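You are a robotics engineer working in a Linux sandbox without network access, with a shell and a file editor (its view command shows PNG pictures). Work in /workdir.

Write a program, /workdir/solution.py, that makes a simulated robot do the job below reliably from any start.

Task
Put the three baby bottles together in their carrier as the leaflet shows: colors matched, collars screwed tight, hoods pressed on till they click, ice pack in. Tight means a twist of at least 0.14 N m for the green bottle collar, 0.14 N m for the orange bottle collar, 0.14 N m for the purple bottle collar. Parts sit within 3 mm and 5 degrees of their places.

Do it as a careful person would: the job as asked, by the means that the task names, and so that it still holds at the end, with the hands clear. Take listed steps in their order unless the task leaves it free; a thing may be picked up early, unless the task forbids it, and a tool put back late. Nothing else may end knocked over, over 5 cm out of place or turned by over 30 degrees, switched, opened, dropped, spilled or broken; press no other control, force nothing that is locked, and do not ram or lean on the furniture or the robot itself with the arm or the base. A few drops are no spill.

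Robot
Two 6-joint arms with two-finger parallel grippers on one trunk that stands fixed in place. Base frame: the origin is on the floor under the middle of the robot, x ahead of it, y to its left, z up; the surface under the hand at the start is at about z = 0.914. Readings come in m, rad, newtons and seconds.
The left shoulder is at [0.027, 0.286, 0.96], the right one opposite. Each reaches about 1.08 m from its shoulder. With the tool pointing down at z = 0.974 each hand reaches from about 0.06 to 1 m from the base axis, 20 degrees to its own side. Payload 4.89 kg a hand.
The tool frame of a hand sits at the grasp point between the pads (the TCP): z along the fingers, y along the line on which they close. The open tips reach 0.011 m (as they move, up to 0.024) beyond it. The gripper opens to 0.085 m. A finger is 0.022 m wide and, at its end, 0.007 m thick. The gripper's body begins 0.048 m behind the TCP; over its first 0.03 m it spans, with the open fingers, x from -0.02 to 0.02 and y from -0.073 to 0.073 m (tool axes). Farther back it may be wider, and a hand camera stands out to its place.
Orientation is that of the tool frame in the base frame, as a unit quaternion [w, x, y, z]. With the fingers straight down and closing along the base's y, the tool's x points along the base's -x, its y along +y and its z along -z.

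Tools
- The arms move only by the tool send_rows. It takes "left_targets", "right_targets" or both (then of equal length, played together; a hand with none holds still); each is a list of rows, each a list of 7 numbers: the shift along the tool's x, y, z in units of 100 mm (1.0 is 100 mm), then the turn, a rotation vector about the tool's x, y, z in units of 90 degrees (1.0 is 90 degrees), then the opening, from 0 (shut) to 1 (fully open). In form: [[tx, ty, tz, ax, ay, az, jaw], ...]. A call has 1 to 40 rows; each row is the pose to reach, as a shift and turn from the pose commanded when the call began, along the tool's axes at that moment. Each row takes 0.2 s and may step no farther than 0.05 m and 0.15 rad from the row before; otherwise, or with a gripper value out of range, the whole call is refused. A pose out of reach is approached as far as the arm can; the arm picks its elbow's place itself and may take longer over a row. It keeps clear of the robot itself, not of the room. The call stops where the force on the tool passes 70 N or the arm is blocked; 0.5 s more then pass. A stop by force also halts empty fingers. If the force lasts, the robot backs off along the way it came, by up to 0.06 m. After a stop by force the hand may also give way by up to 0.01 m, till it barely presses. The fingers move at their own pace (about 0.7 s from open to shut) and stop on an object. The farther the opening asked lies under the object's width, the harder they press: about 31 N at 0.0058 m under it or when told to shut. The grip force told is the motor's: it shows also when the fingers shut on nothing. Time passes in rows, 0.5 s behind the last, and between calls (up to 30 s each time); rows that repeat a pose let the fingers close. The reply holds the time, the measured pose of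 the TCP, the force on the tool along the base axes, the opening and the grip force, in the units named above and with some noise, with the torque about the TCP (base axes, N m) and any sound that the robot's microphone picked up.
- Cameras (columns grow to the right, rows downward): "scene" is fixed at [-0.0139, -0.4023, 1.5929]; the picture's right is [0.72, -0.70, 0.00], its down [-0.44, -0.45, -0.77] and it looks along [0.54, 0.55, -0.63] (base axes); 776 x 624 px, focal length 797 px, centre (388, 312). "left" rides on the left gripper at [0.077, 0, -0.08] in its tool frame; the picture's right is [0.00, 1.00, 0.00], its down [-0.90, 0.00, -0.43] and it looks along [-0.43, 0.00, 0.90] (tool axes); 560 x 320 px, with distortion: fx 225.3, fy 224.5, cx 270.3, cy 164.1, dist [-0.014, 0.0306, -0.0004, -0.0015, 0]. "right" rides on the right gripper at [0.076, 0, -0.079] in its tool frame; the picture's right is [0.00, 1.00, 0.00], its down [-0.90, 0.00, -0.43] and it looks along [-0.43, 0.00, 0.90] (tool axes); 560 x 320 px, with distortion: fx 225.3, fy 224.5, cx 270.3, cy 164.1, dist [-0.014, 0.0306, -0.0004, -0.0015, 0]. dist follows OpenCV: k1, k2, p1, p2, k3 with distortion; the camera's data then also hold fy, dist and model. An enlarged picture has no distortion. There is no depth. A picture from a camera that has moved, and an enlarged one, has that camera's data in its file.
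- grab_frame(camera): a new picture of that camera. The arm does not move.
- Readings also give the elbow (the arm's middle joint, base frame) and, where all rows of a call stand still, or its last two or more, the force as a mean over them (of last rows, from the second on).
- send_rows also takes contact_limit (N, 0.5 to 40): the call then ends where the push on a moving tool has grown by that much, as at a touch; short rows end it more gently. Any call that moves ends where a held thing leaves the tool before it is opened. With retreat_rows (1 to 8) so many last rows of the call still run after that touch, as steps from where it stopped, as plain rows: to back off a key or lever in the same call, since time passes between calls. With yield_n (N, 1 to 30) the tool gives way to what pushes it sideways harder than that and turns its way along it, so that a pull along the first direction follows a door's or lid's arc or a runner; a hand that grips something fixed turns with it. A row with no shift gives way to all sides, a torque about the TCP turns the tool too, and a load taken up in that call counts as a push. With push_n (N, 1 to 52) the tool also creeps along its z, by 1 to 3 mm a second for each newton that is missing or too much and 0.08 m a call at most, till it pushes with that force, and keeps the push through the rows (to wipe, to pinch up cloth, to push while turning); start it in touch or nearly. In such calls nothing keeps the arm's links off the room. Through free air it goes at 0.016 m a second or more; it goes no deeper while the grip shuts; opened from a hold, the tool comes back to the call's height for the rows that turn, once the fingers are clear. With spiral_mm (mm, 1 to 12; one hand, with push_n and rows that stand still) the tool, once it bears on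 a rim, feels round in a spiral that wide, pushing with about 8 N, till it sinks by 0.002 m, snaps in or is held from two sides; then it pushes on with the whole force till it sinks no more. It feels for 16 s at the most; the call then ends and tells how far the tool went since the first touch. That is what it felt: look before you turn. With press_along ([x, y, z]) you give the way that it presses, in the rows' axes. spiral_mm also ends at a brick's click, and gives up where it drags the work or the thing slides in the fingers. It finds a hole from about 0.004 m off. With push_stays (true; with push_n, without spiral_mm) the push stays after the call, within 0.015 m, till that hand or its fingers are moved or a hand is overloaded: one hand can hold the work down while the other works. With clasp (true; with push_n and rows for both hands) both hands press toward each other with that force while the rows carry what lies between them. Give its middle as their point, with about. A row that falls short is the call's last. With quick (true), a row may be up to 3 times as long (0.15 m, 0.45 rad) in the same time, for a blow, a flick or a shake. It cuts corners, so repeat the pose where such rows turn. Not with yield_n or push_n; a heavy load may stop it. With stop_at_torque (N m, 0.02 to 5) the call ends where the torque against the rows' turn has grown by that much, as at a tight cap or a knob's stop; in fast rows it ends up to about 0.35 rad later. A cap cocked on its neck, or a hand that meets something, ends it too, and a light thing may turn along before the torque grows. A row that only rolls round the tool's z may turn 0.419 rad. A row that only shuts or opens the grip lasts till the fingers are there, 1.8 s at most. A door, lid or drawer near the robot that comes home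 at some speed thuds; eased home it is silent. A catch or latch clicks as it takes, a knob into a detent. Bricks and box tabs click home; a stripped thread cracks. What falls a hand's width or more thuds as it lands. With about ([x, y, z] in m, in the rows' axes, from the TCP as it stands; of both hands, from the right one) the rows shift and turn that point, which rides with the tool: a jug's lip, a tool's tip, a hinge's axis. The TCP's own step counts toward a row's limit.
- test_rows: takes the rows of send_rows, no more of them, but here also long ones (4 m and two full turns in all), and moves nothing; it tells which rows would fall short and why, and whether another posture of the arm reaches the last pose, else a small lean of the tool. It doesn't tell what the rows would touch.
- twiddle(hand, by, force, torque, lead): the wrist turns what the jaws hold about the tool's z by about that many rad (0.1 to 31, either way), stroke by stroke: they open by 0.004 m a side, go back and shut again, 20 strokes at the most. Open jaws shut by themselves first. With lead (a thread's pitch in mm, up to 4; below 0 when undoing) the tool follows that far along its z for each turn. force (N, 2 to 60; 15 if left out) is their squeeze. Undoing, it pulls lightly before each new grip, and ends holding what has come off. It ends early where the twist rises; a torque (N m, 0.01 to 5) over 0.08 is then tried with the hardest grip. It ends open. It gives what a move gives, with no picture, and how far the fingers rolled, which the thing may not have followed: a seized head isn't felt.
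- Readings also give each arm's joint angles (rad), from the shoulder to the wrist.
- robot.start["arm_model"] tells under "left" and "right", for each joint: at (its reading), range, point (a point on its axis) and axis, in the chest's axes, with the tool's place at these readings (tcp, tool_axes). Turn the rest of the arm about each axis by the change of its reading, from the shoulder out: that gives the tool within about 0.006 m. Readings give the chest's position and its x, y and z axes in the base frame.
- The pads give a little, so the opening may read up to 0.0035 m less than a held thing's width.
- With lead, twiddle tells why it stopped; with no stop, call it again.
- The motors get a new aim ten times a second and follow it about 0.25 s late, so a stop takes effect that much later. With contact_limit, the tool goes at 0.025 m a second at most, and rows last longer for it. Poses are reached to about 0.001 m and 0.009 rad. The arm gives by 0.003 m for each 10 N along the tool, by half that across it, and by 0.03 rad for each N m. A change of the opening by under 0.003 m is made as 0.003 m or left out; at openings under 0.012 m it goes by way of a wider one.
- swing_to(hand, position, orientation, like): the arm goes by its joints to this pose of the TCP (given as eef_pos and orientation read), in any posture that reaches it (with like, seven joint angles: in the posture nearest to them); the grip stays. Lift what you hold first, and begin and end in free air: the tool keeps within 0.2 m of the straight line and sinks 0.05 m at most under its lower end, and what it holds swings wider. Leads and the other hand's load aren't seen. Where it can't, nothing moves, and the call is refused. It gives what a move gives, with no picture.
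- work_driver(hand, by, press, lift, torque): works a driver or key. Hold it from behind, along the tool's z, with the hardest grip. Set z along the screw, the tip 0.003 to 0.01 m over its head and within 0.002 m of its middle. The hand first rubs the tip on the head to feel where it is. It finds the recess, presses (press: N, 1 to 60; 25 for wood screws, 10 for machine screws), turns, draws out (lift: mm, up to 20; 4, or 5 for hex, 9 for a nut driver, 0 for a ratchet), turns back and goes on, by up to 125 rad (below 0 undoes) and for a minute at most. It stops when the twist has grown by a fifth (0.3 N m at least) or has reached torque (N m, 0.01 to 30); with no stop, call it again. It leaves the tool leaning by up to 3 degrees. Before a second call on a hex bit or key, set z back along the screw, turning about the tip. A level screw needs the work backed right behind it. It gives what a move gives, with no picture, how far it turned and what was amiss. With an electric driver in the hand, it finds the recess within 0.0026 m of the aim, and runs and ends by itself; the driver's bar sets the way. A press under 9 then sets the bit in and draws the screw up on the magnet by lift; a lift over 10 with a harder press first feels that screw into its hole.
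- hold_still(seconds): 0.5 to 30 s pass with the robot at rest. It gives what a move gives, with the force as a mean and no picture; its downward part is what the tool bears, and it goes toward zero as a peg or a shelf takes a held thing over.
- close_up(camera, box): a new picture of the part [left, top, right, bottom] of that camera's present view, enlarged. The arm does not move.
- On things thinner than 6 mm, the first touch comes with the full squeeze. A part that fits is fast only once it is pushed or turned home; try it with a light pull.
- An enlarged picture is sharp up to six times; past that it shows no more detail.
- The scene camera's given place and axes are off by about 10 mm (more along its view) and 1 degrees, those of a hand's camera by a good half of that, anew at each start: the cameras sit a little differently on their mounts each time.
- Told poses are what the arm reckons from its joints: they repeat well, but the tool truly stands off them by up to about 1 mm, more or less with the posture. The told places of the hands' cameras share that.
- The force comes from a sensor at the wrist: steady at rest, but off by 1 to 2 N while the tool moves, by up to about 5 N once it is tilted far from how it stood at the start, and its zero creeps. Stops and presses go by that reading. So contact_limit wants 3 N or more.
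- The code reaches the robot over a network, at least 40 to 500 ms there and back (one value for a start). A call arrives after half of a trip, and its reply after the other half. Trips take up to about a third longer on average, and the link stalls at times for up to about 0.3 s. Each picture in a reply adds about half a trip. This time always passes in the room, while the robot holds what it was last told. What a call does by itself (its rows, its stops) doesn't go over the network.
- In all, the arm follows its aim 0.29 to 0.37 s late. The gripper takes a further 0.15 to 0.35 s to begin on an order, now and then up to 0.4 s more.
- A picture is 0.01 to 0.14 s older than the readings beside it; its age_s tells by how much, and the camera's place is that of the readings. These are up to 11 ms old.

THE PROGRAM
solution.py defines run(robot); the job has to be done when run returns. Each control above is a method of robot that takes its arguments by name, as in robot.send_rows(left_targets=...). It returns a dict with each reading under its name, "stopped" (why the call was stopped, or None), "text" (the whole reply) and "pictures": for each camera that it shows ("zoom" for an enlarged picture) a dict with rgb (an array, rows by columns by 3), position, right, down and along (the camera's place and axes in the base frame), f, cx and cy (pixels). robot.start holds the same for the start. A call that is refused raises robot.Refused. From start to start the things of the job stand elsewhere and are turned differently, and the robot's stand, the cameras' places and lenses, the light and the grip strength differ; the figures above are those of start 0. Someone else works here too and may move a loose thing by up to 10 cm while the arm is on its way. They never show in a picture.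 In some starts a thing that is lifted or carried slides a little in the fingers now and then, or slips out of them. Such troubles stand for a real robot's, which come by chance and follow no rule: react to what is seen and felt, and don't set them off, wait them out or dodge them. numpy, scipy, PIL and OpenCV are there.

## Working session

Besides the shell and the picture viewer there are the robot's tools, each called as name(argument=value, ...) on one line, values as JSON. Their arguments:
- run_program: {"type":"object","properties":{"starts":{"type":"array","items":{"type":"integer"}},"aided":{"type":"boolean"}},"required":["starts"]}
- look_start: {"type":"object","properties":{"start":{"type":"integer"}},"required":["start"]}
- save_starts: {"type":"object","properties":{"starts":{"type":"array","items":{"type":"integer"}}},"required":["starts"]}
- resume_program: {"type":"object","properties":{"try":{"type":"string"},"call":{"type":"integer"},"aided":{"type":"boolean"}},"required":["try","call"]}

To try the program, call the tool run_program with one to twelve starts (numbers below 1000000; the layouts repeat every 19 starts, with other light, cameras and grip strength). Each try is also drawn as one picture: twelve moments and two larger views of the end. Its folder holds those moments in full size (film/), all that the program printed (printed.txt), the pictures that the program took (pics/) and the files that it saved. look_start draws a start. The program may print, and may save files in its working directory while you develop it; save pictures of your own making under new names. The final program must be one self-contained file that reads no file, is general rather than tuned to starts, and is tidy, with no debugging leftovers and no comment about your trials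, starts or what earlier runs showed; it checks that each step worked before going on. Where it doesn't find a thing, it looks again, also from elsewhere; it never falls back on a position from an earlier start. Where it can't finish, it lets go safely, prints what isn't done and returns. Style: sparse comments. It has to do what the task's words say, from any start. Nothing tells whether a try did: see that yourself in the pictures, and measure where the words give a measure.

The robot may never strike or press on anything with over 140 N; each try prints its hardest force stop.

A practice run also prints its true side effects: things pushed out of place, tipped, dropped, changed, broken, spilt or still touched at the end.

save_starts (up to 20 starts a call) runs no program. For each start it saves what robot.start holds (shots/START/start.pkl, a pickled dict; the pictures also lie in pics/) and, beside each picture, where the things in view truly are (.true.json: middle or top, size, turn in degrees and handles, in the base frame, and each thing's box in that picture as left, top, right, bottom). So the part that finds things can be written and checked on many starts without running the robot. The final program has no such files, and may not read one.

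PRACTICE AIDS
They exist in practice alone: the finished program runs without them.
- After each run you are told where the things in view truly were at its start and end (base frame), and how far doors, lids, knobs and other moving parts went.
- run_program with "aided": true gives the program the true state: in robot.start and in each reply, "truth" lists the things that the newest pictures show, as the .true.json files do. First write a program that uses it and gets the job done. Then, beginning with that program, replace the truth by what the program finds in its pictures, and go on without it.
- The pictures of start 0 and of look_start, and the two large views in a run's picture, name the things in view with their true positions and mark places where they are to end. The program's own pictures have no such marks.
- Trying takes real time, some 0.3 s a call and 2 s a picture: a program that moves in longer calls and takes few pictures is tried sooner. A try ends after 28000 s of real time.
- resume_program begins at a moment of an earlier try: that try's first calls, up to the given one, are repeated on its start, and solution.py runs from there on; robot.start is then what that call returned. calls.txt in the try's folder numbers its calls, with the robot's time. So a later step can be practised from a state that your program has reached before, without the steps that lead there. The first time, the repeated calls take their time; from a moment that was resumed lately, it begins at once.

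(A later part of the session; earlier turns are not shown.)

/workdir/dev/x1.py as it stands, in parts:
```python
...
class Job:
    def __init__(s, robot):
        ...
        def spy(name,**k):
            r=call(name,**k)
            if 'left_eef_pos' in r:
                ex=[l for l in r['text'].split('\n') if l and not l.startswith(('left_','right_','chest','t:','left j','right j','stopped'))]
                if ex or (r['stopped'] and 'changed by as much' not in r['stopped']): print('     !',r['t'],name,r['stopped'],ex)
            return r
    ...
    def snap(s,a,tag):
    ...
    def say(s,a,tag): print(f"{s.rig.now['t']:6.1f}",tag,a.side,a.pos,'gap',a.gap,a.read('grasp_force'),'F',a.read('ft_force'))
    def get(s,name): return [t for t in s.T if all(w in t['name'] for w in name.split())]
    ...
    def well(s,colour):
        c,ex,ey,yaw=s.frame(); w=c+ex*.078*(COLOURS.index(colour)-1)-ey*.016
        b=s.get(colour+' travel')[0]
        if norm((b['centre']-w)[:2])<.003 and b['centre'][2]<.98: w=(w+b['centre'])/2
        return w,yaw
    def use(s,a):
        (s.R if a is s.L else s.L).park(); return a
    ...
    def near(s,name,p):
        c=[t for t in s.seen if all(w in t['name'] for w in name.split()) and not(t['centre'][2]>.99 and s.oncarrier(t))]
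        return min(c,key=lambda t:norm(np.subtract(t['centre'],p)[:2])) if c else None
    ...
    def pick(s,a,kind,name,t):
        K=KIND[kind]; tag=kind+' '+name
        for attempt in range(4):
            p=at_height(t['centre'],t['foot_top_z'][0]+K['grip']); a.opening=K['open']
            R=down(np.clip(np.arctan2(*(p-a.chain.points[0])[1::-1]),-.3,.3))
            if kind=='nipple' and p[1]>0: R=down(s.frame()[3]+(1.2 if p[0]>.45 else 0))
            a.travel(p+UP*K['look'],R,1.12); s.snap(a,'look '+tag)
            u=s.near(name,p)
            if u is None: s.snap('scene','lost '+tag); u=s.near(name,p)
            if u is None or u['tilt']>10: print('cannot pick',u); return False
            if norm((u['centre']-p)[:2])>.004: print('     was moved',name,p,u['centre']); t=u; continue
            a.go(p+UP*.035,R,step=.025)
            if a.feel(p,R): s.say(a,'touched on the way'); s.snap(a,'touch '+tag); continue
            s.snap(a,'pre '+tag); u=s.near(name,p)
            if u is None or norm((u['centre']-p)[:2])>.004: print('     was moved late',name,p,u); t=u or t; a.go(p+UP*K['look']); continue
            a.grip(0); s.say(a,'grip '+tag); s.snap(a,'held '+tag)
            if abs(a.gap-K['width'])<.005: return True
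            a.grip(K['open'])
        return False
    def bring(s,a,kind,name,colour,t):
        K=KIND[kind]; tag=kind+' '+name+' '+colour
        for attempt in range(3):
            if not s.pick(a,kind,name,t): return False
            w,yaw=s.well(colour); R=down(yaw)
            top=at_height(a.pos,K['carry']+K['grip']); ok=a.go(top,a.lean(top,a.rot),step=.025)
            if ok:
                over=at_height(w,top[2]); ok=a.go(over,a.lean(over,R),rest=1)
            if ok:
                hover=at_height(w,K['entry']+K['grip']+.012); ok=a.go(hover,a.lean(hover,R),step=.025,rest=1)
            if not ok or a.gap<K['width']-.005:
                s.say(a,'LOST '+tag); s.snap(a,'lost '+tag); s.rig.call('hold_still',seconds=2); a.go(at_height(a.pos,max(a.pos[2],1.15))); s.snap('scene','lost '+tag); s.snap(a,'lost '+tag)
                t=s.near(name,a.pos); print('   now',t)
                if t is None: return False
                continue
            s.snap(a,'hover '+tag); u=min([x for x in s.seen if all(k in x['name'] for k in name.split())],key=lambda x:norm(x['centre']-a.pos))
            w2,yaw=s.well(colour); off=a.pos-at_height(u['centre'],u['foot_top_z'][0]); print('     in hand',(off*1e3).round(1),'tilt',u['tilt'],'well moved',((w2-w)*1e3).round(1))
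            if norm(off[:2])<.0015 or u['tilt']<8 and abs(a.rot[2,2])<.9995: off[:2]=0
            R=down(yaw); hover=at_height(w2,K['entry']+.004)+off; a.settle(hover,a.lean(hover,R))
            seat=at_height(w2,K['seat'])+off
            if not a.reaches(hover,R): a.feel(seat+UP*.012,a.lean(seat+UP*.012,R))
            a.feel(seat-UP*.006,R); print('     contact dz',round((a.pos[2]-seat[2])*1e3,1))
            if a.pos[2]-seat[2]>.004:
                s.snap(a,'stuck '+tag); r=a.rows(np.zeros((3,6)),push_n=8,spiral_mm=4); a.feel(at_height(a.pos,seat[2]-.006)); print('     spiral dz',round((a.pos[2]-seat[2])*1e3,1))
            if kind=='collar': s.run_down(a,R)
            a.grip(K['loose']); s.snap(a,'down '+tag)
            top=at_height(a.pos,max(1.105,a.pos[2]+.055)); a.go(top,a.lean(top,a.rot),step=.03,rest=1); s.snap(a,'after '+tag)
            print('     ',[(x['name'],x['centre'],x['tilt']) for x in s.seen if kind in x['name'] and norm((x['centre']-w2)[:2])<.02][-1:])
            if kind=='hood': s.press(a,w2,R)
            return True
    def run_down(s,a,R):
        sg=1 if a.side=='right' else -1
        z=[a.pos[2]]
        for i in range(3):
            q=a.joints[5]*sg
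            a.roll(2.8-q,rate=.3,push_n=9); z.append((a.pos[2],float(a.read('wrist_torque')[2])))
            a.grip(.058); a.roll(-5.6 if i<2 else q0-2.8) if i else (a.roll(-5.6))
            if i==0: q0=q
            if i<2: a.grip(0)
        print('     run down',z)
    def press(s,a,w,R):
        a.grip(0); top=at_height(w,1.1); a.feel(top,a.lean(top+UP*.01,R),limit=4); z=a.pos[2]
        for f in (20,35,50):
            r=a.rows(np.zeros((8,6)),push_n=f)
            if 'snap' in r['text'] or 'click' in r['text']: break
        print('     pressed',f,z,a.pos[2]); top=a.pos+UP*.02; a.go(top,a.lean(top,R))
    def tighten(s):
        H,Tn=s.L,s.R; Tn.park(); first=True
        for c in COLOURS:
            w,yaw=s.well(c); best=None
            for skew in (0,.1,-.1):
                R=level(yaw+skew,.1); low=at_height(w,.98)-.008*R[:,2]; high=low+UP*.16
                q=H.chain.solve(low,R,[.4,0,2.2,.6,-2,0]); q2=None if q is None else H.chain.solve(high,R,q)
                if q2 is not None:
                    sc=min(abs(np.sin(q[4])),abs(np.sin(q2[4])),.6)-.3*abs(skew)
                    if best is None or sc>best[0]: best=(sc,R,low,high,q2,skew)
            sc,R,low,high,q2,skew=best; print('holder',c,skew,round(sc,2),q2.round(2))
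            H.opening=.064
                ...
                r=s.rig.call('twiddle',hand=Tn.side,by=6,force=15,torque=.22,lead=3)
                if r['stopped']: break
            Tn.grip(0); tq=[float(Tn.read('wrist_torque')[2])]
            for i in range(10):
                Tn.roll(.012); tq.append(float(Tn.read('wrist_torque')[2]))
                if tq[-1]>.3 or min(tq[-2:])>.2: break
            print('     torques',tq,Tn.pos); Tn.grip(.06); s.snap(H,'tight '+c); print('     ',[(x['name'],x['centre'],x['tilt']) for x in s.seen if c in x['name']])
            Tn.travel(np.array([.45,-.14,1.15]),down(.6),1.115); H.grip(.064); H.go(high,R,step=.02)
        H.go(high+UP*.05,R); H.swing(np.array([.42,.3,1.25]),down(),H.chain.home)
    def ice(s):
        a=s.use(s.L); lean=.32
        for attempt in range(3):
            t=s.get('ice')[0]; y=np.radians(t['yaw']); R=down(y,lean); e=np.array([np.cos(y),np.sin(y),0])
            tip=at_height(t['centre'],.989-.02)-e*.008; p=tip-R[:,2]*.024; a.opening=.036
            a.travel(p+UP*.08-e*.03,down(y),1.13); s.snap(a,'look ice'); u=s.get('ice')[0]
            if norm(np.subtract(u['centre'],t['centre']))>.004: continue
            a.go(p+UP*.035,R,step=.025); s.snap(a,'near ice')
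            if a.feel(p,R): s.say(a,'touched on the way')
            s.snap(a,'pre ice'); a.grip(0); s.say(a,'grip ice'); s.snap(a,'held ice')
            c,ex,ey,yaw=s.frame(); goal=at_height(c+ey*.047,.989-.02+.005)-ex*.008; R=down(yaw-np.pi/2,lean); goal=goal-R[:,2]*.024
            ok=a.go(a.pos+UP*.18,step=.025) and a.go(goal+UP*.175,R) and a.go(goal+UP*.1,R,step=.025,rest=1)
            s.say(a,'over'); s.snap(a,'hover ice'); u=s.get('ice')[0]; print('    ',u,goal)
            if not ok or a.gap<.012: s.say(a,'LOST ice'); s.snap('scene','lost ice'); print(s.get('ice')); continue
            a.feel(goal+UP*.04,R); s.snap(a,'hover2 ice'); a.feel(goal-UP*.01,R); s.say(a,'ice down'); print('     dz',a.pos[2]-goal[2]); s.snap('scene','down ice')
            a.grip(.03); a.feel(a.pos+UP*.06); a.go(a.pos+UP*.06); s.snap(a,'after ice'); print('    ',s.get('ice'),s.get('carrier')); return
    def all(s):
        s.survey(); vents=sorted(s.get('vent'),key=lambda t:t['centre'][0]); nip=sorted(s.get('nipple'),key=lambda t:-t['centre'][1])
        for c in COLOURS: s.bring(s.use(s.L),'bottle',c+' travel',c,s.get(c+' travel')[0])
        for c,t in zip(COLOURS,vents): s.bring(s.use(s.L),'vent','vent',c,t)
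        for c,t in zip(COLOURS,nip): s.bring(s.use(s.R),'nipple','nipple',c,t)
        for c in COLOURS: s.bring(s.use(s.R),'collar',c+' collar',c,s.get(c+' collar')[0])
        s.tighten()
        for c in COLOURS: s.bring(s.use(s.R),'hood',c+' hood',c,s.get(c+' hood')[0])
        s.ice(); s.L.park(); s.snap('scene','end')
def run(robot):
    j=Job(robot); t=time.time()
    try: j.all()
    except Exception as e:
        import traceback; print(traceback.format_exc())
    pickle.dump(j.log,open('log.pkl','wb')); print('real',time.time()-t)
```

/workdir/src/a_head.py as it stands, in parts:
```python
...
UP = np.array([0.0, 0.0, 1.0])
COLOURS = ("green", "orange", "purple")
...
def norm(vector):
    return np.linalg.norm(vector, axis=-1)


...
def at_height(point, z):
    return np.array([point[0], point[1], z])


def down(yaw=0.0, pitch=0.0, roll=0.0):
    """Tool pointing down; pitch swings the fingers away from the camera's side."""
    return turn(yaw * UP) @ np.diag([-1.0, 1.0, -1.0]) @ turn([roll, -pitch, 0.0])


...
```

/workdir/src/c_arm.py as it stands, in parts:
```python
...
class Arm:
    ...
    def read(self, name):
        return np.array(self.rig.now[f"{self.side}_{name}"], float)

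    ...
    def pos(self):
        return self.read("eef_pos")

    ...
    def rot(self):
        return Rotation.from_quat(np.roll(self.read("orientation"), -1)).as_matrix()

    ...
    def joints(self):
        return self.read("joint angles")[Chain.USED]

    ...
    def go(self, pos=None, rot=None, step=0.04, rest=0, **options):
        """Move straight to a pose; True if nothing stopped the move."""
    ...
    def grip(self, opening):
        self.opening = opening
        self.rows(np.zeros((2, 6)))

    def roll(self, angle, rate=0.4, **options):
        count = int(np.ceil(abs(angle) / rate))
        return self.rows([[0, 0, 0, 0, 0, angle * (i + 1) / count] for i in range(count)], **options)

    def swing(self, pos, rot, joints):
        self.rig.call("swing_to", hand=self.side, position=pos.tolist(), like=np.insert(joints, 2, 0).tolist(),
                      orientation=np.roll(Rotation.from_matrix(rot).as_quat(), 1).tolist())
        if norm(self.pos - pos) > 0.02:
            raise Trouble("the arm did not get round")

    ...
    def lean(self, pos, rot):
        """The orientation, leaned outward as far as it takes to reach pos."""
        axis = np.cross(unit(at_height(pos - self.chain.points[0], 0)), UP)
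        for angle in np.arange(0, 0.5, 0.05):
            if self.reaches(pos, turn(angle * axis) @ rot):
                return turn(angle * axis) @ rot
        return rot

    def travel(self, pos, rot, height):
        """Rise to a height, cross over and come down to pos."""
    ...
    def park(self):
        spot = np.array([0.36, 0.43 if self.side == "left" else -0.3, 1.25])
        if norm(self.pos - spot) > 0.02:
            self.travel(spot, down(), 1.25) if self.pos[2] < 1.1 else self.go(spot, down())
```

View /workdir/runs/013_start12/film.png

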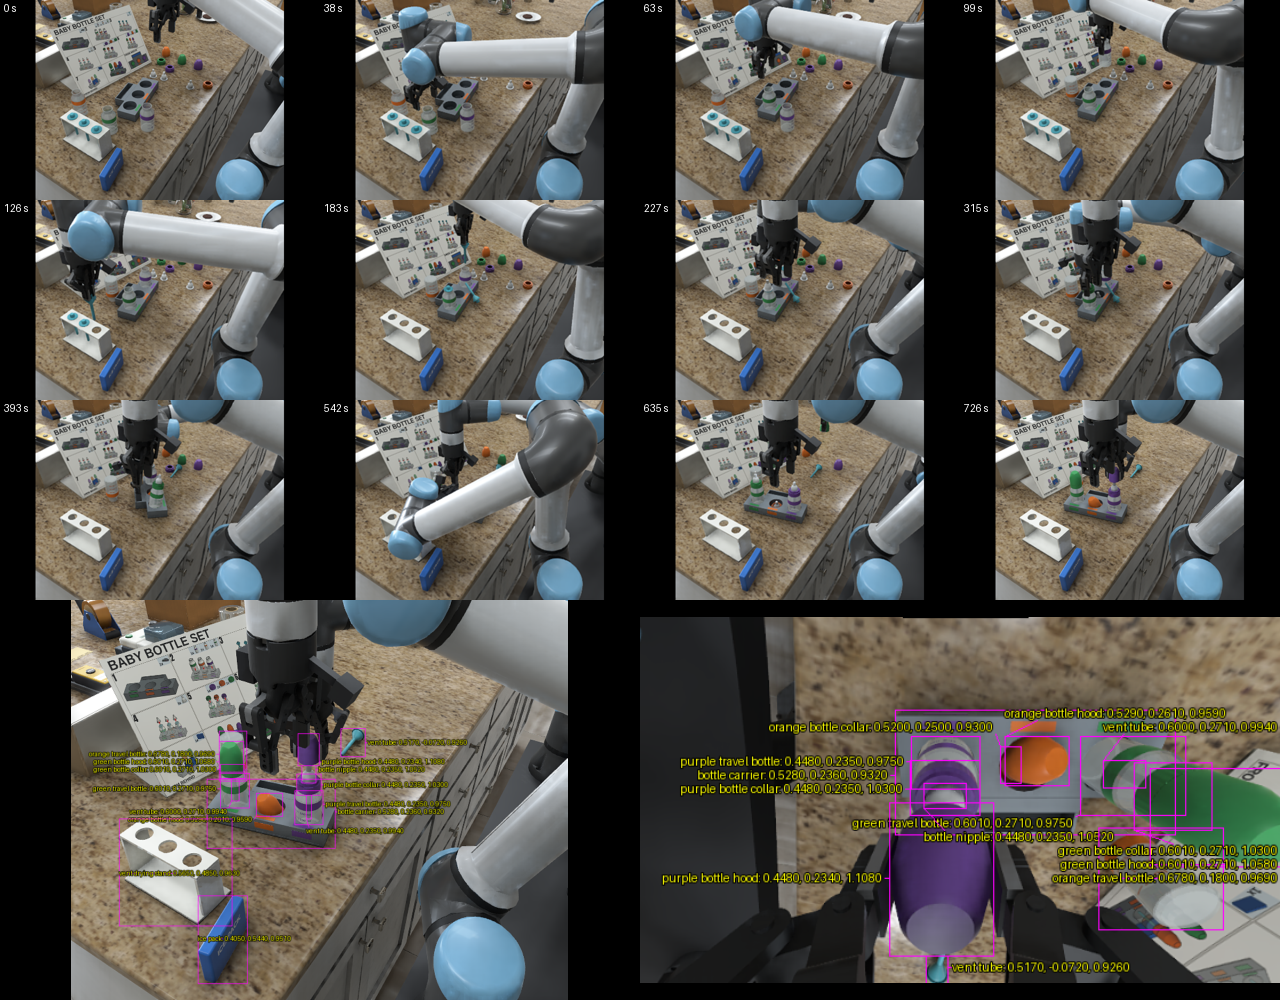

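```bash
cd /workdir; python - <<'E'
s=open('dev/x1.py').read()
s=s.replace("a.grip(0); s.say(a,'grip '+tag)","a.grip(K['width']-.006); s.say(a,'grip '+tag)")
s=s.replace("if abs(a.gap-K['width'])<.005: return True","if abs(a.gap-K['width'])<.004 and a.read('grasp_force')>5: return True")
s=s.replace("if not ok or a.gap<K['width']-.005:","if not ok or a.gap<K['width']-.0045:")
s=s.replace("""                t=s.near(name,a.pos); print('   now',t)
                if t is None: return False""","""                t=s.near(name,a.pos); print('   now',t)
                if t is None: return False
                if t['tilt']>10:
                    a.opening=.085
                    for y in (0,1.2,-1.2):
                        a.go(at_height(t['centre'],1.15),a.lean(at_height(t['centre'],1.15),down(y)),rest=1); s.snap(a,'tipped '+tag)
                    print('   rests',s.near(name,a.pos)); return False""")
s=s.replace("""            s.snap(a,'hover '+tag); u=min([x for x in s.seen if all(k in x['name'] for k in name.split())],key=lambda x:norm(x['centre']-a.pos))
""","""            s.snap(a,'hover '+tag); u=min([x for x in s.seen if all(k in x['name'] for k in name.split())]+[dict(centre=a.pos+1)],key=lambda x:norm(x['centre']-a.pos))
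            if norm(u['centre']-a.pos)>.1: u=dict(centre=a.pos,foot_top_z=[a.pos[2]-K['grip']],tilt=0.5)
""")
s=s.replace("print('     in hand',(off*1e3).round(1),'tilt',u['tilt'],","print('     in hand',(off*1e3).round(1).tolist(),'gap',a.gap,'tilt',u['tilt'],'lean',round(np.degrees(np.arccos(-a.rot[2,2]))),")
s=s.replace("""            if kind=='collar': s.run_down(a,R)
""","""            good=abs(a.pos[2]-seat[2])<.004
            if kind=='collar' and good: s.run_down(a,R)
""")
s=s.replace("""            if kind=='hood': s.press(a,w2,R)
            return True""","""            if kind=='hood' and good: s.press(a,w2,R)
            return good""")
a=s.index("    def run_down"); b=s.index("    def press")
s=s[:a]+'''    def run_down(s,a,R):
        sg=1 if a.side=='right' else -1
        z=[a.pos[2]]; q0=a.joints[5]*sg
        for i in range(3):
            a.roll(2.8-a.joints[5]*sg,rate=.35,push_n=9); z.append((float(a.pos[2]),float(a.read('wrist_torque')[2])))
            a.grip(.058); a.go(at_height(a.pos,1.046)); a.roll(-5.6 if i<2 else q0-2.8)
            if i<2: a.grip(.037)
        print('     run down',z)
'''+s[b:]
s=s.replace("        for c in COLOURS:\n            w,yaw=s.well(c); best=None","        for c in s.ok:\n            w,yaw=s.well(c); best=None")
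s=s.replace("        H.go(high+UP*.05,R); H.swing(np.array([.42,.3,1.25])","        if not first: H.go(high+UP*.05,R); H.swing(np.array([.42,.3,1.25])")
s=s.replace("a.grip(0); s.say(a,'grip ice')","a.grip(.013); s.say(a,'grip ice')").replace("if not ok or a.gap<.012","if not ok or a.gap<.0155")
s=s.replace("            t=s.get('ice')[0]; y=","            t=s.get('ice')[0]\n            if t['tilt']>10: print('ice tipped',t); return\n            y=")
a=s.index("        for c in COLOURS: s.bring(s.use(s.L),'bottle'"); b=s.index("        s.ice(); s.L.park()")
s=s[:a]+'''        s.ok=list(COLOURS)
        s.ok=[c for c in s.ok if s.bring(s.use(s.L),'bottle',c+' travel',c,s.get(c+' travel')[0])]
        s.ok=[c for c,t in zip(s.ok,vents) if s.bring(s.use(s.L),'vent','vent',c,t)]
        s.ok=[c for c,t in zip(s.ok,nip) if s.bring(s.use(s.R),'nipple','nipple',c,t)]
        s.ok=[c for c in s.ok if s.bring(s.use(s.R),'collar',c+' collar',c,s.get(c+' collar')[0])]
        s.tighten()
        if not s.get('purple hood'): s.R.travel(np.array([.4,-.17,1.08]),down(),1.12); s.snap(s.R,'survey')
        s.ok=[c for c in s.ok if s.bring(s.use(s.R),'hood',c+' hood',c,s.get(c+' hood')[0])]
'''+s[b:]
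s=s.replace("pickle.dump(j.log,open('log.pkl','wb')); print('real',time.time()-t)","pickle.dump(j.log,open('log.pkl','wb')); print('\\n'*1500); print('real',time.time()-t,j.ok)")
s=s.replace("'left j','right j','stopped'))]","'left j','right j','stopped','hardest','stops so'))]")
open('dev/x1.py','w').write(s)
E
cat src/a_head.py src/c_arm.py dev/x1.py > solution.py; python -c "import solution"
```

```text
(no output)
```

run_program(starts=[0,1,2,4,5,6,7,9,12,14,15,18], aided=true)

```text
start 0: the program ran to its end; ended at 765 s after 450 calls; force stops 0; side effects: none; picture: runs/014_start0/film.png
truly, at the start (base frame, m): bottle carrier middle [0.525, 0.189, 0.932], turned -64.0 degrees; green travel bottle middle [0.539, 0.429, 0.969], turned -109.0 degrees; vent tube middle [0.47, 0.545, 0.977], turned -92.0 degrees; bottle nipple middle [0.431, -0.004, 0.934], turned -91.0 degrees; orange travel bottle middle [0.624, 0.418, 0.969], turned -95.0 degrees; vent tube middle [0.525, 0.543, 0.977], turned -92.0 degrees; bottle nipple middle [0.523, -0.008, 0.934], turned -101.0 degrees; purple travel bottle middle [0.361, 0.392, 0.969], turned -80.0 degrees; vent tube middle [0.58, 0.541, 0.977], turned -92.0 degrees; bottle nipple middle [0.612, 0.008, 0.934], turned -77.0 degrees; ice pack middle [0.398, 0.537, 0.951], turned -93.0 degrees; green bottle collar middle [0.597, -0.069, 0.924], turned -92.0 degrees; green bottle hood middle [0.515, -0.175, 0.937], turned -84.0 degrees; orange bottle collar middle [0.349, -0.026, 0.924], turned -94.0 degrees; orange bottle hood middle [0.67, -0.16, 0.937], turned -113.0 degrees; purple bottle collar middle [0.42, -0.09, 0.924], turned -123.0 degrees
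truly, at the end (base frame, m): bottle carrier middle [0.526, 0.189, 0.932], turned -64.0 degrees; green travel bottle middle [0.476, 0.252, 0.975], turned -160.0 degrees; vent tube middle [0.475, 0.252, 0.994], turned -158.0 degrees; bottle nipple middle [0.512, 0.183, 1.052], turned 169.0 degrees; orange travel bottle middle [0.511, 0.182, 0.975], turned -149.0 degrees; vent tube middle [0.511, 0.183, 0.994], turned -163.0 degrees; bottle nipple middle [0.546, 0.112, 1.052], turned -171.0 degrees; purple travel bottle middle [0.545, 0.112, 0.975], turned -128.0 degrees; vent tube middle [0.546, 0.112, 0.994], turned -158.0 degrees; ice pack middle [0.398, 0.537, 0.951], turned -93.0 degrees; green bottle collar middle [0.476, 0.252, 1.03], turned -163.0 degrees; green bottle hood middle [0.476, 0.252, 1.058], turned -77.0 degrees; orange bottle collar middle [0.511, 0.182, 1.03], turned -169.0 degrees; orange bottle hood middle [0.511, 0.182, 1.058], turned -104.0 degrees; purple bottle collar middle [0.545, 0.112, 1.03], turned 167.0 degrees; purple bottle hood middle [0.426, -0.193, 0.937], turned -58.0 degrees
.0412 16.9 F [ 0.3 -0.5  0. ]
     in hand [1.0, -0.1, 25.6] gap 0.0412 tilt 1 lean 0 well moved [0. 0. 0.]
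     contact dz -0.9
      [('green bottle hood', [0.476, 0.252, 1.059], 0)]
     ! 724.1 send_rows None ['heard: snap']
     pressed 35 1.1055 1.1037
 739.3 grip hood orange hood right [ 0.6699 -0.1599  0.939 ] gap 0.0416 18.9 F [-0.2 -0.5  0.3]
     in hand [0.5, -0.6, 25.5] gap 0.0416 tilt 1 lean 0 well moved [0. 0. 0.]
     contact dz -0.7
      [('orange bottle hood', [0.511, 0.182, 1.059], 0)]
     ! 764.1 send_rows None ['heard: snap']
     pressed 20 1.1057 1.1041
Traceback (most recent call last):
  File "solution.py", line 392, in run
    try: j.all()
         ~~~~~^^
  File "solution.py", line 388, in all
    s.ok=[c for c in s.ok if s.bring(s.use(s.R),'hood',c+' hood',c,s.get(c+' hood')[0])]
                                                                   ~~~~~~~~~~~~~~~~^^^
IndexError: list index out of range






























































































































































































































































































































































































































































































































































































































































































































































































































































































































































































































































































































































































































































































































































































































































































































































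real 1471.1185538768768 ['green', 'orange', 'purple']

start 1: the program ran to its end; ended at 713 s after 457 calls; force stops 0; side effects: none; picture: runs/014_start1/film.png
truly, at the start (base frame, m): bottle carrier middle [0.512, 0.196, 0.932], turned -84.0 degrees; green travel bottle middle [0.535, 0.421, 0.969], turned -102.0 degrees; vent tube middle [0.565, 0.529, 0.977], turned -81.0 degrees; bottle nipple middle [0.445, 0.005, 0.934], turned -99.0 degrees; orange travel bottle middle [0.645, 0.427, 0.969], turned -95.0 degrees; vent tube middle [0.619, 0.537, 0.977], turned -81.0 degrees; bottle nipple middle [0.512, -0.051, 0.934], turned -109.0 degrees; purple travel bottle middle [0.371, 0.392, 0.969], turned -77.0 degrees; vent tube middle [0.674, 0.546, 0.977], turned -81.0 degrees; bottle nipple middle [0.569, -0.029, 0.934], turned -78.0 degrees; ice pack middle [0.467, 0.499, 0.951], turned -93.0 degrees; green bottle collar middle [0.611, -0.113, 0.924], turned -60.0 degrees; green bottle hood middle [0.538, -0.189, 0.937], turned -76.0 degrees; orange bottle collar middle [0.366, -0.047, 0.924], turned -60.0 degrees; orange bottle hood middle [0.7, -0.141, 0.937], turned -96.0 degrees; purple bottle collar middle [0.444, -0.108, 0.924], turned -101.0 degrees
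truly, at the end (base frame, m): bottle carrier middle [0.511, 0.194, 0.932], turned -84.0 degrees; green travel bottle middle [0.487, 0.269, 0.975], turned -151.0 degrees; vent tube middle [0.487, 0.27, 0.994], turned -143.0 degrees; orange travel bottle middle [0.495, 0.193, 0.975], turned -150.0 degrees; vent tube middle [0.495, 0.193, 0.995], turned -146.0 degrees; bottle nipple middle [0.503, 0.115, 1.052], turned -178.0 degrees; purple travel bottle middle [0.503, 0.115, 0.975], turned -125.0 degrees; vent tube middle [0.503, 0.115, 0.994], turned -142.0 degrees; bottle nipple middle [0.494, 0.192, 1.053], turned -148.0 degrees; ice pack middle [0.467, 0.499, 0.951], turned -93.0 degrees; green bottle collar middle [0.487, 0.269, 1.03], turned -130.0 degrees; green bottle hood middle [0.487, 0.269, 1.058], turned -88.0 degrees; orange bottle collar middle [0.494, 0.193, 1.03], turned -129.0 degrees; orange bottle hood middle [0.494, 0.193, 1.058], turned -106.0 degrees; purple bottle collar middle [0.503, 0.115, 1.03], turned -169.0 degrees; purple bottle hood middle [0.392, -0.212, 0.937], turned -55.0 degrees
.0424 14.9 F [-0.5  0.1  0.5]
     in hand [-0.1, 0.2, 24.7] gap 0.0424 tilt 0 lean 0 well moved [0. 0. 0.]
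     contact dz -0.7
      [('green bottle hood', [0.487, 0.269, 1.059], 0)]
     ! 674.5 send_rows None ['heard: snap']
     pressed 20 1.1062 1.1044
 687.8 grip hood orange hood right [ 0.6998 -0.1411  0.9392] gap 0.0424 13.7 F [-0.5 -0.6  0.3]
     in hand [0.4, -0.1, 25.9] gap 0.0424 tilt 1 lean 0 well moved [0. 0. 0.]
     contact dz -0.8
      [('orange bottle hood', [0.495, 0.193, 1.059], 0)]
     ! 711.7 send_rows None ['heard: snap']
     pressed 35 1.1065 1.1041
Traceback (most recent call last):
  File "solution.py", line 392, in run
    try: j.all()
         ~~~~~^^
  File "solution.py", line 388, in all
    s.ok=[c for c in s.ok if s.bring(s.use(s.R),'hood',c+' hood',c,s.get(c+' hood')[0])]
                                                                   ~~~~~~~~~~~~~~~~^^^
IndexError: list index out of range






























































































































































































































































































































































































































































































































































































































































































































































































































































































































































































































































































































































































































































































































































































































































































































































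real 1478.4786953926086 ['green', 'orange', 'purple']

start 2: the program ran to its end; ended at 176 s after 101 calls; force stops 0; side effects: tb vent is still touched; picture: runs/014_start2/film.png
truly, at the start (base frame, m): bottle carrier middle [0.503, 0.172, 0.932], turned -79.0 degrees; green travel bottle middle [0.532, 0.395, 0.969], turned -77.0 degrees; vent tube middle [0.499, 0.536, 0.977], turned -111.0 degrees; bottle nipple middle [0.338, 0.124, 0.934], turned -128.0 degrees; orange travel bottle middle [0.668, 0.353, 0.969], turned -74.0 degrees; vent tube middle [0.55, 0.516, 0.977], turned -111.0 degrees; bottle nipple middle [0.541, -0.003, 0.934], turned -119.0 degrees; purple travel bottle middle [0.412, 0.354, 0.969], turned -84.0 degrees; vent tube middle [0.602, 0.496, 0.977], turned -111.0 degrees; bottle nipple middle [0.622, -0.035, 0.934], turned -102.0 degrees; ice pack middle [0.416, 0.557, 0.951], turned -99.0 degrees; green bottle collar middle [0.605, -0.113, 0.924], turned -94.0 degrees; green bottle hood middle [0.508, -0.203, 0.937], turned -72.0 degrees; orange bottle collar middle [0.457, -0.087, 0.924], turned -99.0 degrees; orange bottle hood middle [0.598, -0.212, 0.937], turned -83.0 degrees; purple bottle collar middle [0.529, -0.088, 0.924], turned -104.0 degrees
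truly, at the end (base frame, m): bottle carrier middle [0.504, 0.172, 0.932], turned -78.0 degrees; green travel bottle middle [0.472, 0.245, 0.975], turned -62.0 degrees; vent tube middle [0.473, 0.245, 1.091], turned -113.0 degrees; bottle nipple middle [0.338, 0.124, 0.934], turned -128.0 degrees; orange travel bottle middle [0.488, 0.167, 0.975], turned -63.0 degrees; vent tube middle [0.55, 0.516, 0.977], turned -111.0 degrees; bottle nipple middle [0.541, -0.003, 0.934], turned -119.0 degrees; purple travel bottle middle [0.505, 0.091, 0.975], turned -63.0 degrees; vent tube middle [0.602, 0.496, 0.977], turned -111.0 degrees; bottle nipple middle [0.622, -0.035, 0.934], turned -102.0 degrees; ice pack middle [0.416, 0.557, 0.951], turned -99.0 degrees; green bottle collar middle [0.605, -0.113, 0.924], turned -94.0 degrees; green bottle hood middle [0.508, -0.203, 0.937], turned -72.0 degrees; orange bottle collar middle [0.457, -0.087, 0.924], turned -99.0 degrees; orange bottle hood middle [0.598, -0.212, 0.937], turned -83.0 degrees; purple bottle collar middle [0.529, -0.088, 0.924], turned -104.0 degrees
t',u['tilt'],'lean',round(np.degrees(np.arccos(-a.rot[2,2]))),'well moved',((w2-w)*1e3).round(1))
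Traceback (most recent call last):
  File "solution.py", line 392, in run
    try: j.all()
         ~~~~~^^
  File "solution.py", line 383, in all
    s.ok=[c for c,t in zip(s.ok,vents) if s.bring(s.use(s.L),'vent','vent',c,t)]
                                          ~~~~~~~^^^^^^^^^^^^^^^^^^^^^^^^^^^^^^
  File "solution.py", line 300, in bring
    w2,yaw=s.well(colour); off=a.pos-at_height(u['centre'],u['foot_top_z'][0]); print('     in hand',(off*1e3).round(1).tolist(),'gap',a.gap,'tilt',u['tilt'],'lean',round(np.degrees(np.arccos(-a.rot[2,2]))),'well moved',((w2-w)*1e3).round(1))
                                                                                                                                                                     ~~~~~^^^^^^^^^^^^^^^^^^^^^^^^^^^^^^^^^^^^
ValueError: cannot convert float NaN to integer






























































































































































































































































































































































































































































































































































































































































































































































































































































































































































































































































































































































































































































































































































































































































































































































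real 271.7811903953552 ['green', 'orange', 'purple']

start 4: the program ran to its end; ended at 695 s after 443 calls; force stops 0; side effects: none; picture: runs/014_start4/film.png
truly, at the start (base frame, m): bottle carrier middle [0.523, 0.181, 0.932], turned -83.0 degrees; green travel bottle middle [0.547, 0.383, 0.969], turned -110.0 degrees; vent tube middle [0.493, 0.495, 0.977], turned -56.0 degrees; bottle nipple middle [0.439, -0.037, 0.934], turned -68.0 degrees; orange travel bottle middle [0.725, 0.369, 0.969], turned -90.0 degrees; vent tube middle [0.539, 0.526, 0.977], turned -56.0 degrees; bottle nipple middle [0.513, 0.01, 0.934], turned -93.0 degrees; purple travel bottle middle [0.393, 0.305, 0.969], turned -103.0 degrees; vent tube middle [0.584, 0.557, 0.977], turned -56.0 degrees; bottle nipple middle [0.626, -0.02, 0.934], turned -93.0 degrees; ice pack middle [0.374, 0.548, 0.951], turned -87.0 degrees; green bottle collar middle [0.673, -0.089, 0.924], turned -90.0 degrees; green bottle hood middle [0.512, -0.197, 0.937], turned -107.0 degrees; orange bottle collar middle [0.348, -0.015, 0.924], turned -65.0 degrees; orange bottle hood middle [0.696, -0.194, 0.937], turned -121.0 degrees; purple bottle collar middle [0.582, -0.081, 0.924], turned -81.0 degrees
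truly, at the end (base frame, m): bottle carrier middle [0.523, 0.181, 0.932], turned -83.0 degrees; green travel bottle middle [0.498, 0.256, 0.975], turned -152.0 degrees; vent tube middle [0.498, 0.256, 0.994], turned -110.0 degrees; bottle nipple middle [0.517, 0.1, 1.052], turned -143.0 degrees; orange travel bottle middle [0.508, 0.179, 0.975], turned -139.0 degrees; vent tube middle [0.507, 0.18, 0.994], turned -122.0 degrees; purple travel bottle middle [0.517, 0.1, 0.975], turned -144.0 degrees; vent tube middle [0.517, 0.1, 0.994], turned -128.0 degrees; bottle nipple middle [0.508, 0.18, 1.052], turned -164.0 degrees; ice pack middle [0.374, 0.548, 0.951], turned -87.0 degrees; green bottle collar middle [0.498, 0.256, 1.03], turned -151.0 degrees; green bottle hood middle [0.498, 0.256, 1.058], turned -117.0 degrees; orange bottle collar middle [0.508, 0.179, 1.03], turned -134.0 degrees; orange bottle hood middle [0.508, 0.179, 1.058], turned -131.0 degrees; purple bottle collar middle [0.517, 0.1, 1.03], turned -155.0 degrees; purple bottle hood middle [0.347, -0.1, 0.937], turned -79.0 degrees
gap 0.0428 18.2 F [-0.2  0.3  0.6]
     in hand [-0.3, 0.2, 24.9] gap 0.0428 tilt 0 lean 0 well moved [0. 0. 0.]
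     contact dz -0.4
      [('green bottle hood', [0.498, 0.257, 1.059], 0)]
     ! 658.5 send_rows None ['heard: snap']
     pressed 20 1.1062 1.1042
 672.6 grip hood orange hood right [ 0.6963 -0.1939  0.9391] gap 0.042 16.9 F [-0.9  0.7  0.7]
     in hand [0.0, 0.0, 25.1] gap 0.042 tilt 0 lean 0 well moved [0. 0. 0.]
     contact dz 0.0
      [('orange bottle hood', [0.507, 0.18, 1.059], 0)]
     ! 694.4 send_rows None ['heard: snap']
     pressed 20 1.1062 1.1044
Traceback (most recent call last):
  File "solution.py", line 392, in run
    try: j.all()
         ~~~~~^^
  File "solution.py", line 388, in all
    s.ok=[c for c in s.ok if s.bring(s.use(s.R),'hood',c+' hood',c,s.get(c+' hood')[0])]
                                                                   ~~~~~~~~~~~~~~~~^^^
IndexError: list index out of range






























































































































































































































































































































































































































































































































































































































































































































































































































































































































































































































































































































































































































































































































































































































































































































































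real 1351.7271690368652 ['green', 'orange', 'purple']

start 5: the program ran to its end; ended at 480 s after 321 calls; force stops 0; side effects: none; picture: runs/014_start5/film.png
truly, at the start (base frame, m): bottle carrier middle [0.529, 0.182, 0.932], turned -73.0 degrees; green travel bottle middle [0.513, 0.374, 0.969], turned -80.0 degrees; vent tube middle [0.534, 0.489, 0.977], turned -56.0 degrees; bottle nipple middle [0.461, 0.002, 0.934], turned -87.0 degrees; orange travel bottle middle [0.666, 0.319, 0.969], turned -88.0 degrees; vent tube middle [0.579, 0.52, 0.977], turned -56.0 degrees; bottle nipple middle [0.523, -0.007, 0.934], turned -106.0 degrees; purple travel bottle middle [0.391, 0.394, 0.969], turned -127.0 degrees; vent tube middle [0.625, 0.551, 0.977], turned -56.0 degrees; bottle nipple middle [0.666, -0.002, 0.934], turned -115.0 degrees; ice pack middle [0.399, 0.565, 0.951], turned -74.0 degrees; green bottle collar middle [0.623, -0.088, 0.924], turned -87.0 degrees; green bottle hood middle [0.522, -0.177, 0.937], turned -111.0 degrees; orange bottle collar middle [0.358, -0.008, 0.924], turned -104.0 degrees; orange bottle hood middle [0.662, -0.189, 0.937], turned -95.0 degrees; purple bottle collar middle [0.543, -0.099, 0.924], turned -69.0 degrees
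truly, at the end (base frame, m): bottle carrier middle [0.529, 0.182, 0.932], turned -73.0 degrees; green travel bottle middle [0.645, 0.361, 0.94], turned 127.0 degrees; vent tube middle [0.513, 0.177, 0.994], turned -121.0 degrees; bottle nipple middle [0.513, 0.177, 1.052], turned 131.0 degrees; orange travel bottle middle [0.513, 0.177, 0.975], turned -136.0 degrees; vent tube middle [0.536, 0.102, 0.994], turned -128.0 degrees; bottle nipple middle [0.523, -0.007, 0.934], turned -106.0 degrees; purple travel bottle middle [0.536, 0.103, 0.975], turned 177.0 degrees; vent tube middle [0.625, 0.551, 0.977], turned -56.0 degrees; bottle nipple middle [0.535, 0.102, 1.052], turned 167.0 degrees; ice pack middle [0.399, 0.565, 0.951], turned -74.0 degrees; green bottle collar middle [0.623, -0.088, 0.924], turned -87.0 degrees; green bottle hood middle [0.522, -0.177, 0.937], turned -111.0 degrees; orange bottle collar middle [0.513, 0.177, 1.03], turned -177.0 degrees; orange bottle hood middle [0.66, -0.242, 0.935], turned 129.0 degrees; purple bottle collar middle [0.536, 0.103, 1.03], turned -146.0 degrees
76  1.1194] gap 0.0356 0.0 F [-0.5 -0.2 -0.2]
     moved lost hood orange hood orange orange bottle hood [0.66, -0.24, 0.937] -> [0.66, -0.248, 0.94] 114.0 127
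     moved lost hood orange hood orange orange bottle hood [0.66, -0.248, 0.94] -> [0.66, -0.242, 0.935] 129.0 112
   now {'name': 'orange bottle hood', 'centre': [0.66, -0.242, 0.935], 'size': [0.045, 0.045, 0.046], 'yaw': 129.0, 'tilt': 112, 'foot_top_z': [0.901, 0.969]}
   rests {'name': 'orange bottle hood', 'centre': [0.66, -0.242, 0.935], 'size': [0.045, 0.045, 0.046], 'yaw': 129.0, 'tilt': 112, 'foot_top_z': [0.901, 0.969]}
Traceback (most recent call last):
  File "solution.py", line 392, in run
    try: j.all()
         ~~~~~^^
  File "solution.py", line 388, in all
    s.ok=[c for c in s.ok if s.bring(s.use(s.R),'hood',c+' hood',c,s.get(c+' hood')[0])]
                                                                   ~~~~~~~~~~~~~~~~^^^
IndexError: list index out of range






























































































































































































































































































































































































































































































































































































































































































































































































































































































































































































































































































































































































































































































































































































































































































































































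real 870.6946403980255 ['orange', 'purple']

start 6: the program ran to its end; ended at 732 s after 454 calls; force stops 0; side effects: none; picture: runs/014_start6/film.png
truly, at the start (base frame, m): bottle carrier middle [0.584, 0.177, 0.932], turned -76.0 degrees; green travel bottle middle [0.546, 0.423, 0.969], turned -75.0 degrees; vent tube middle [0.559, 0.516, 0.977], turned -89.0 degrees; bottle nipple middle [0.473, -0.036, 0.934], turned -84.0 degrees; orange travel bottle middle [0.647, 0.382, 0.969], turned -108.0 degrees; vent tube middle [0.614, 0.517, 0.977], turned -89.0 degrees; bottle nipple middle [0.532, -0.004, 0.934], turned -98.0 degrees; purple travel bottle middle [0.44, 0.356, 0.969], turned -114.0 degrees; vent tube middle [0.669, 0.518, 0.977], turned -89.0 degrees; bottle nipple middle [0.626, -0.006, 0.934], turned -86.0 degrees; ice pack middle [0.363, 0.394, 0.951], turned -93.0 degrees; green bottle collar middle [0.601, -0.074, 0.924], turned -69.0 degrees; green bottle hood middle [0.515, -0.157, 0.937], turned -95.0 degrees; orange bottle collar middle [0.376, -0.047, 0.924], turned -80.0 degrees; orange bottle hood middle [0.682, -0.116, 0.937], turned -125.0 degrees; purple bottle collar middle [0.444, -0.096, 0.924], turned -87.0 degrees
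truly, at the end (base frame, m): bottle carrier middle [0.584, 0.177, 0.932], turned -76.0 degrees; green travel bottle middle [0.55, 0.249, 0.975], turned -130.0 degrees; vent tube middle [0.55, 0.249, 0.994], turned -151.0 degrees; bottle nipple middle [0.588, 0.099, 1.052], turned -156.0 degrees; orange travel bottle middle [0.568, 0.174, 0.975], turned -160.0 degrees; vent tube middle [0.569, 0.174, 0.994], turned -154.0 degrees; purple travel bottle middle [0.587, 0.098, 0.975], turned -159.0 degrees; vent tube middle [0.588, 0.098, 0.994], turned -153.0 degrees; bottle nipple middle [0.569, 0.174, 1.052], turned -158.0 degrees; ice pack middle [0.363, 0.394, 0.951], turned -93.0 degrees; green bottle collar middle [0.55, 0.249, 1.03], turned -142.0 degrees; green bottle hood middle [0.55, 0.249, 1.058], turned -95.0 degrees; orange bottle collar middle [0.568, 0.174, 1.03], turned -151.0 degrees; orange bottle hood middle [0.568, 0.174, 1.058], turned -128.0 degrees; purple bottle collar middle [0.587, 0.098, 1.03], turned -158.0 degrees; purple bottle hood middle [0.368, -0.13, 0.937], turned -116.0 degrees
93] gap 0.0421 22.4 F [0.2 0.4 0.7]
     in hand [1.3, -0.2, 27.3] gap 0.0421 tilt 4 lean 3 well moved [0. 0. 0.]
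     contact dz 1.1
      [('green bottle hood', [0.55, 0.249, 1.059], 0)]
     ! 694.3 send_rows None ['heard: snap']
     pressed 20 1.1061 1.1038
 708.2 grip hood orange hood right [ 0.6817 -0.1163  0.9391] gap 0.0421 21.8 F [0.3 0.5 0.5]
     in hand [0.1, 0.2, 24.9] gap 0.0421 tilt 1 lean 0 well moved [0. 0. 0.]
     contact dz -0.0
      [('orange bottle hood', [0.569, 0.174, 1.059], 0)]
     ! 731.2 send_rows None ['heard: snap']
     pressed 20 1.1056 1.1039
Traceback (most recent call last):
  File "solution.py", line 392, in run
    try: j.all()
         ~~~~~^^
  File "solution.py", line 388, in all
    s.ok=[c for c in s.ok if s.bring(s.use(s.R),'hood',c+' hood',c,s.get(c+' hood')[0])]
                                                                   ~~~~~~~~~~~~~~~~^^^
IndexError: list index out of range






























































































































































































































































































































































































































































































































































































































































































































































































































































































































































































































































































































































































































































































































































































































































































































































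real 1433.2046823501587 ['green', 'orange', 'purple']

start 7: the program ran to its end; ended at 699 s after 454 calls; force stops 0; side effects: none; picture: runs/014_start7/film.png
truly, at the start (base frame, m): bottle carrier middle [0.57, 0.163, 0.932], turned -96.0 degrees; green travel bottle middle [0.533, 0.363, 0.969], turned -95.0 degrees; vent tube middle [0.524, 0.494, 0.977], turned -58.0 degrees; bottle nipple middle [0.412, 0.003, 0.934], turned -108.0 degrees; orange travel bottle middle [0.627, 0.381, 0.969], turned -83.0 degrees; vent tube middle [0.571, 0.523, 0.977], turned -58.0 degrees; bottle nipple middle [0.529, -0.008, 0.934], turned -105.0 degrees; purple travel bottle middle [0.418, 0.284, 0.969], turned -66.0 degrees; vent tube middle [0.617, 0.552, 0.977], turned -58.0 degrees; bottle nipple middle [0.546, -0.071, 0.934], turned -100.0 degrees; ice pack middle [0.377, 0.529, 0.951], turned -69.0 degrees; green bottle collar middle [0.605, -0.102, 0.924], turned -89.0 degrees; green bottle hood middle [0.535, -0.161, 0.937], turned -69.0 degrees; orange bottle collar middle [0.339, -0.051, 0.924], turned -80.0 degrees; orange bottle hood middle [0.645, -0.195, 0.937], turned -95.0 degrees; purple bottle collar middle [0.455, -0.083, 0.924], turned -106.0 degrees
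truly, at the end (base frame, m): bottle carrier middle [0.57, 0.162, 0.932], turned -96.0 degrees; green travel bottle middle [0.561, 0.242, 0.975], turned -126.0 degrees; vent tube middle [0.562, 0.242, 0.994], turned -107.0 degrees; orange travel bottle middle [0.554, 0.165, 0.975], turned -135.0 degrees; vent tube middle [0.553, 0.165, 0.995], turned -134.0 degrees; bottle nipple middle [0.553, 0.165, 1.053], turned 178.0 degrees; purple travel bottle middle [0.546, 0.087, 0.975], turned -110.0 degrees; vent tube middle [0.546, 0.087, 0.994], turned -131.0 degrees; bottle nipple middle [0.546, 0.087, 1.052], turned -179.0 degrees; ice pack middle [0.377, 0.529, 0.951], turned -69.0 degrees; green bottle collar middle [0.561, 0.242, 1.03], turned -148.0 degrees; green bottle hood middle [0.561, 0.242, 1.058], turned -92.0 degrees; orange bottle collar middle [0.553, 0.165, 1.03], turned -153.0 degrees; orange bottle hood middle [0.553, 0.165, 1.058], turned -118.0 degrees; purple bottle collar middle [0.546, 0.087, 1.03], turned 178.0 degrees; purple bottle hood middle [0.369, -0.123, 0.937], turned -95.0 degrees
0432 12.3 F [-0.2 -0.2  0.9]
     in hand [1.2, -1.5, 26.7] gap 0.0432 tilt 3 lean 3 well moved [0. 0. 0.]
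     contact dz -1.3
      [('green bottle hood', [0.561, 0.242, 1.059], 0)]
     ! 659.5 send_rows None ['heard: snap']
     pressed 35 1.1067 1.1043
 673.3 grip hood orange hood right [ 0.6451 -0.1947  0.9396] gap 0.0428 12.4 F [-0.9  0.5  0.6]
     in hand [-0.1, -0.1, 25.5] gap 0.0428 tilt 0 lean 0 well moved [0. 0. 0.]
     contact dz -0.3
      [('orange bottle hood', [0.554, 0.165, 1.059], 0)]
     ! 697.8 send_rows None ['heard: snap']
     pressed 35 1.1065 1.1043
Traceback (most recent call last):
  File "solution.py", line 392, in run
    try: j.all()
         ~~~~~^^
  File "solution.py", line 388, in all
    s.ok=[c for c in s.ok if s.bring(s.use(s.R),'hood',c+' hood',c,s.get(c+' hood')[0])]
                                                                   ~~~~~~~~~~~~~~~~^^^
IndexError: list index out of range






























































































































































































































































































































































































































































































































































































































































































































































































































































































































































































































































































































































































































































































































































































































































































































































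real 1335.9457757472992 ['green', 'orange', 'purple']

start 9: the program ran to its end; ended at 796 s after 461 calls; force stops 0; side effects: tb hood orange is still touched; picture: runs/014_start9/film.png
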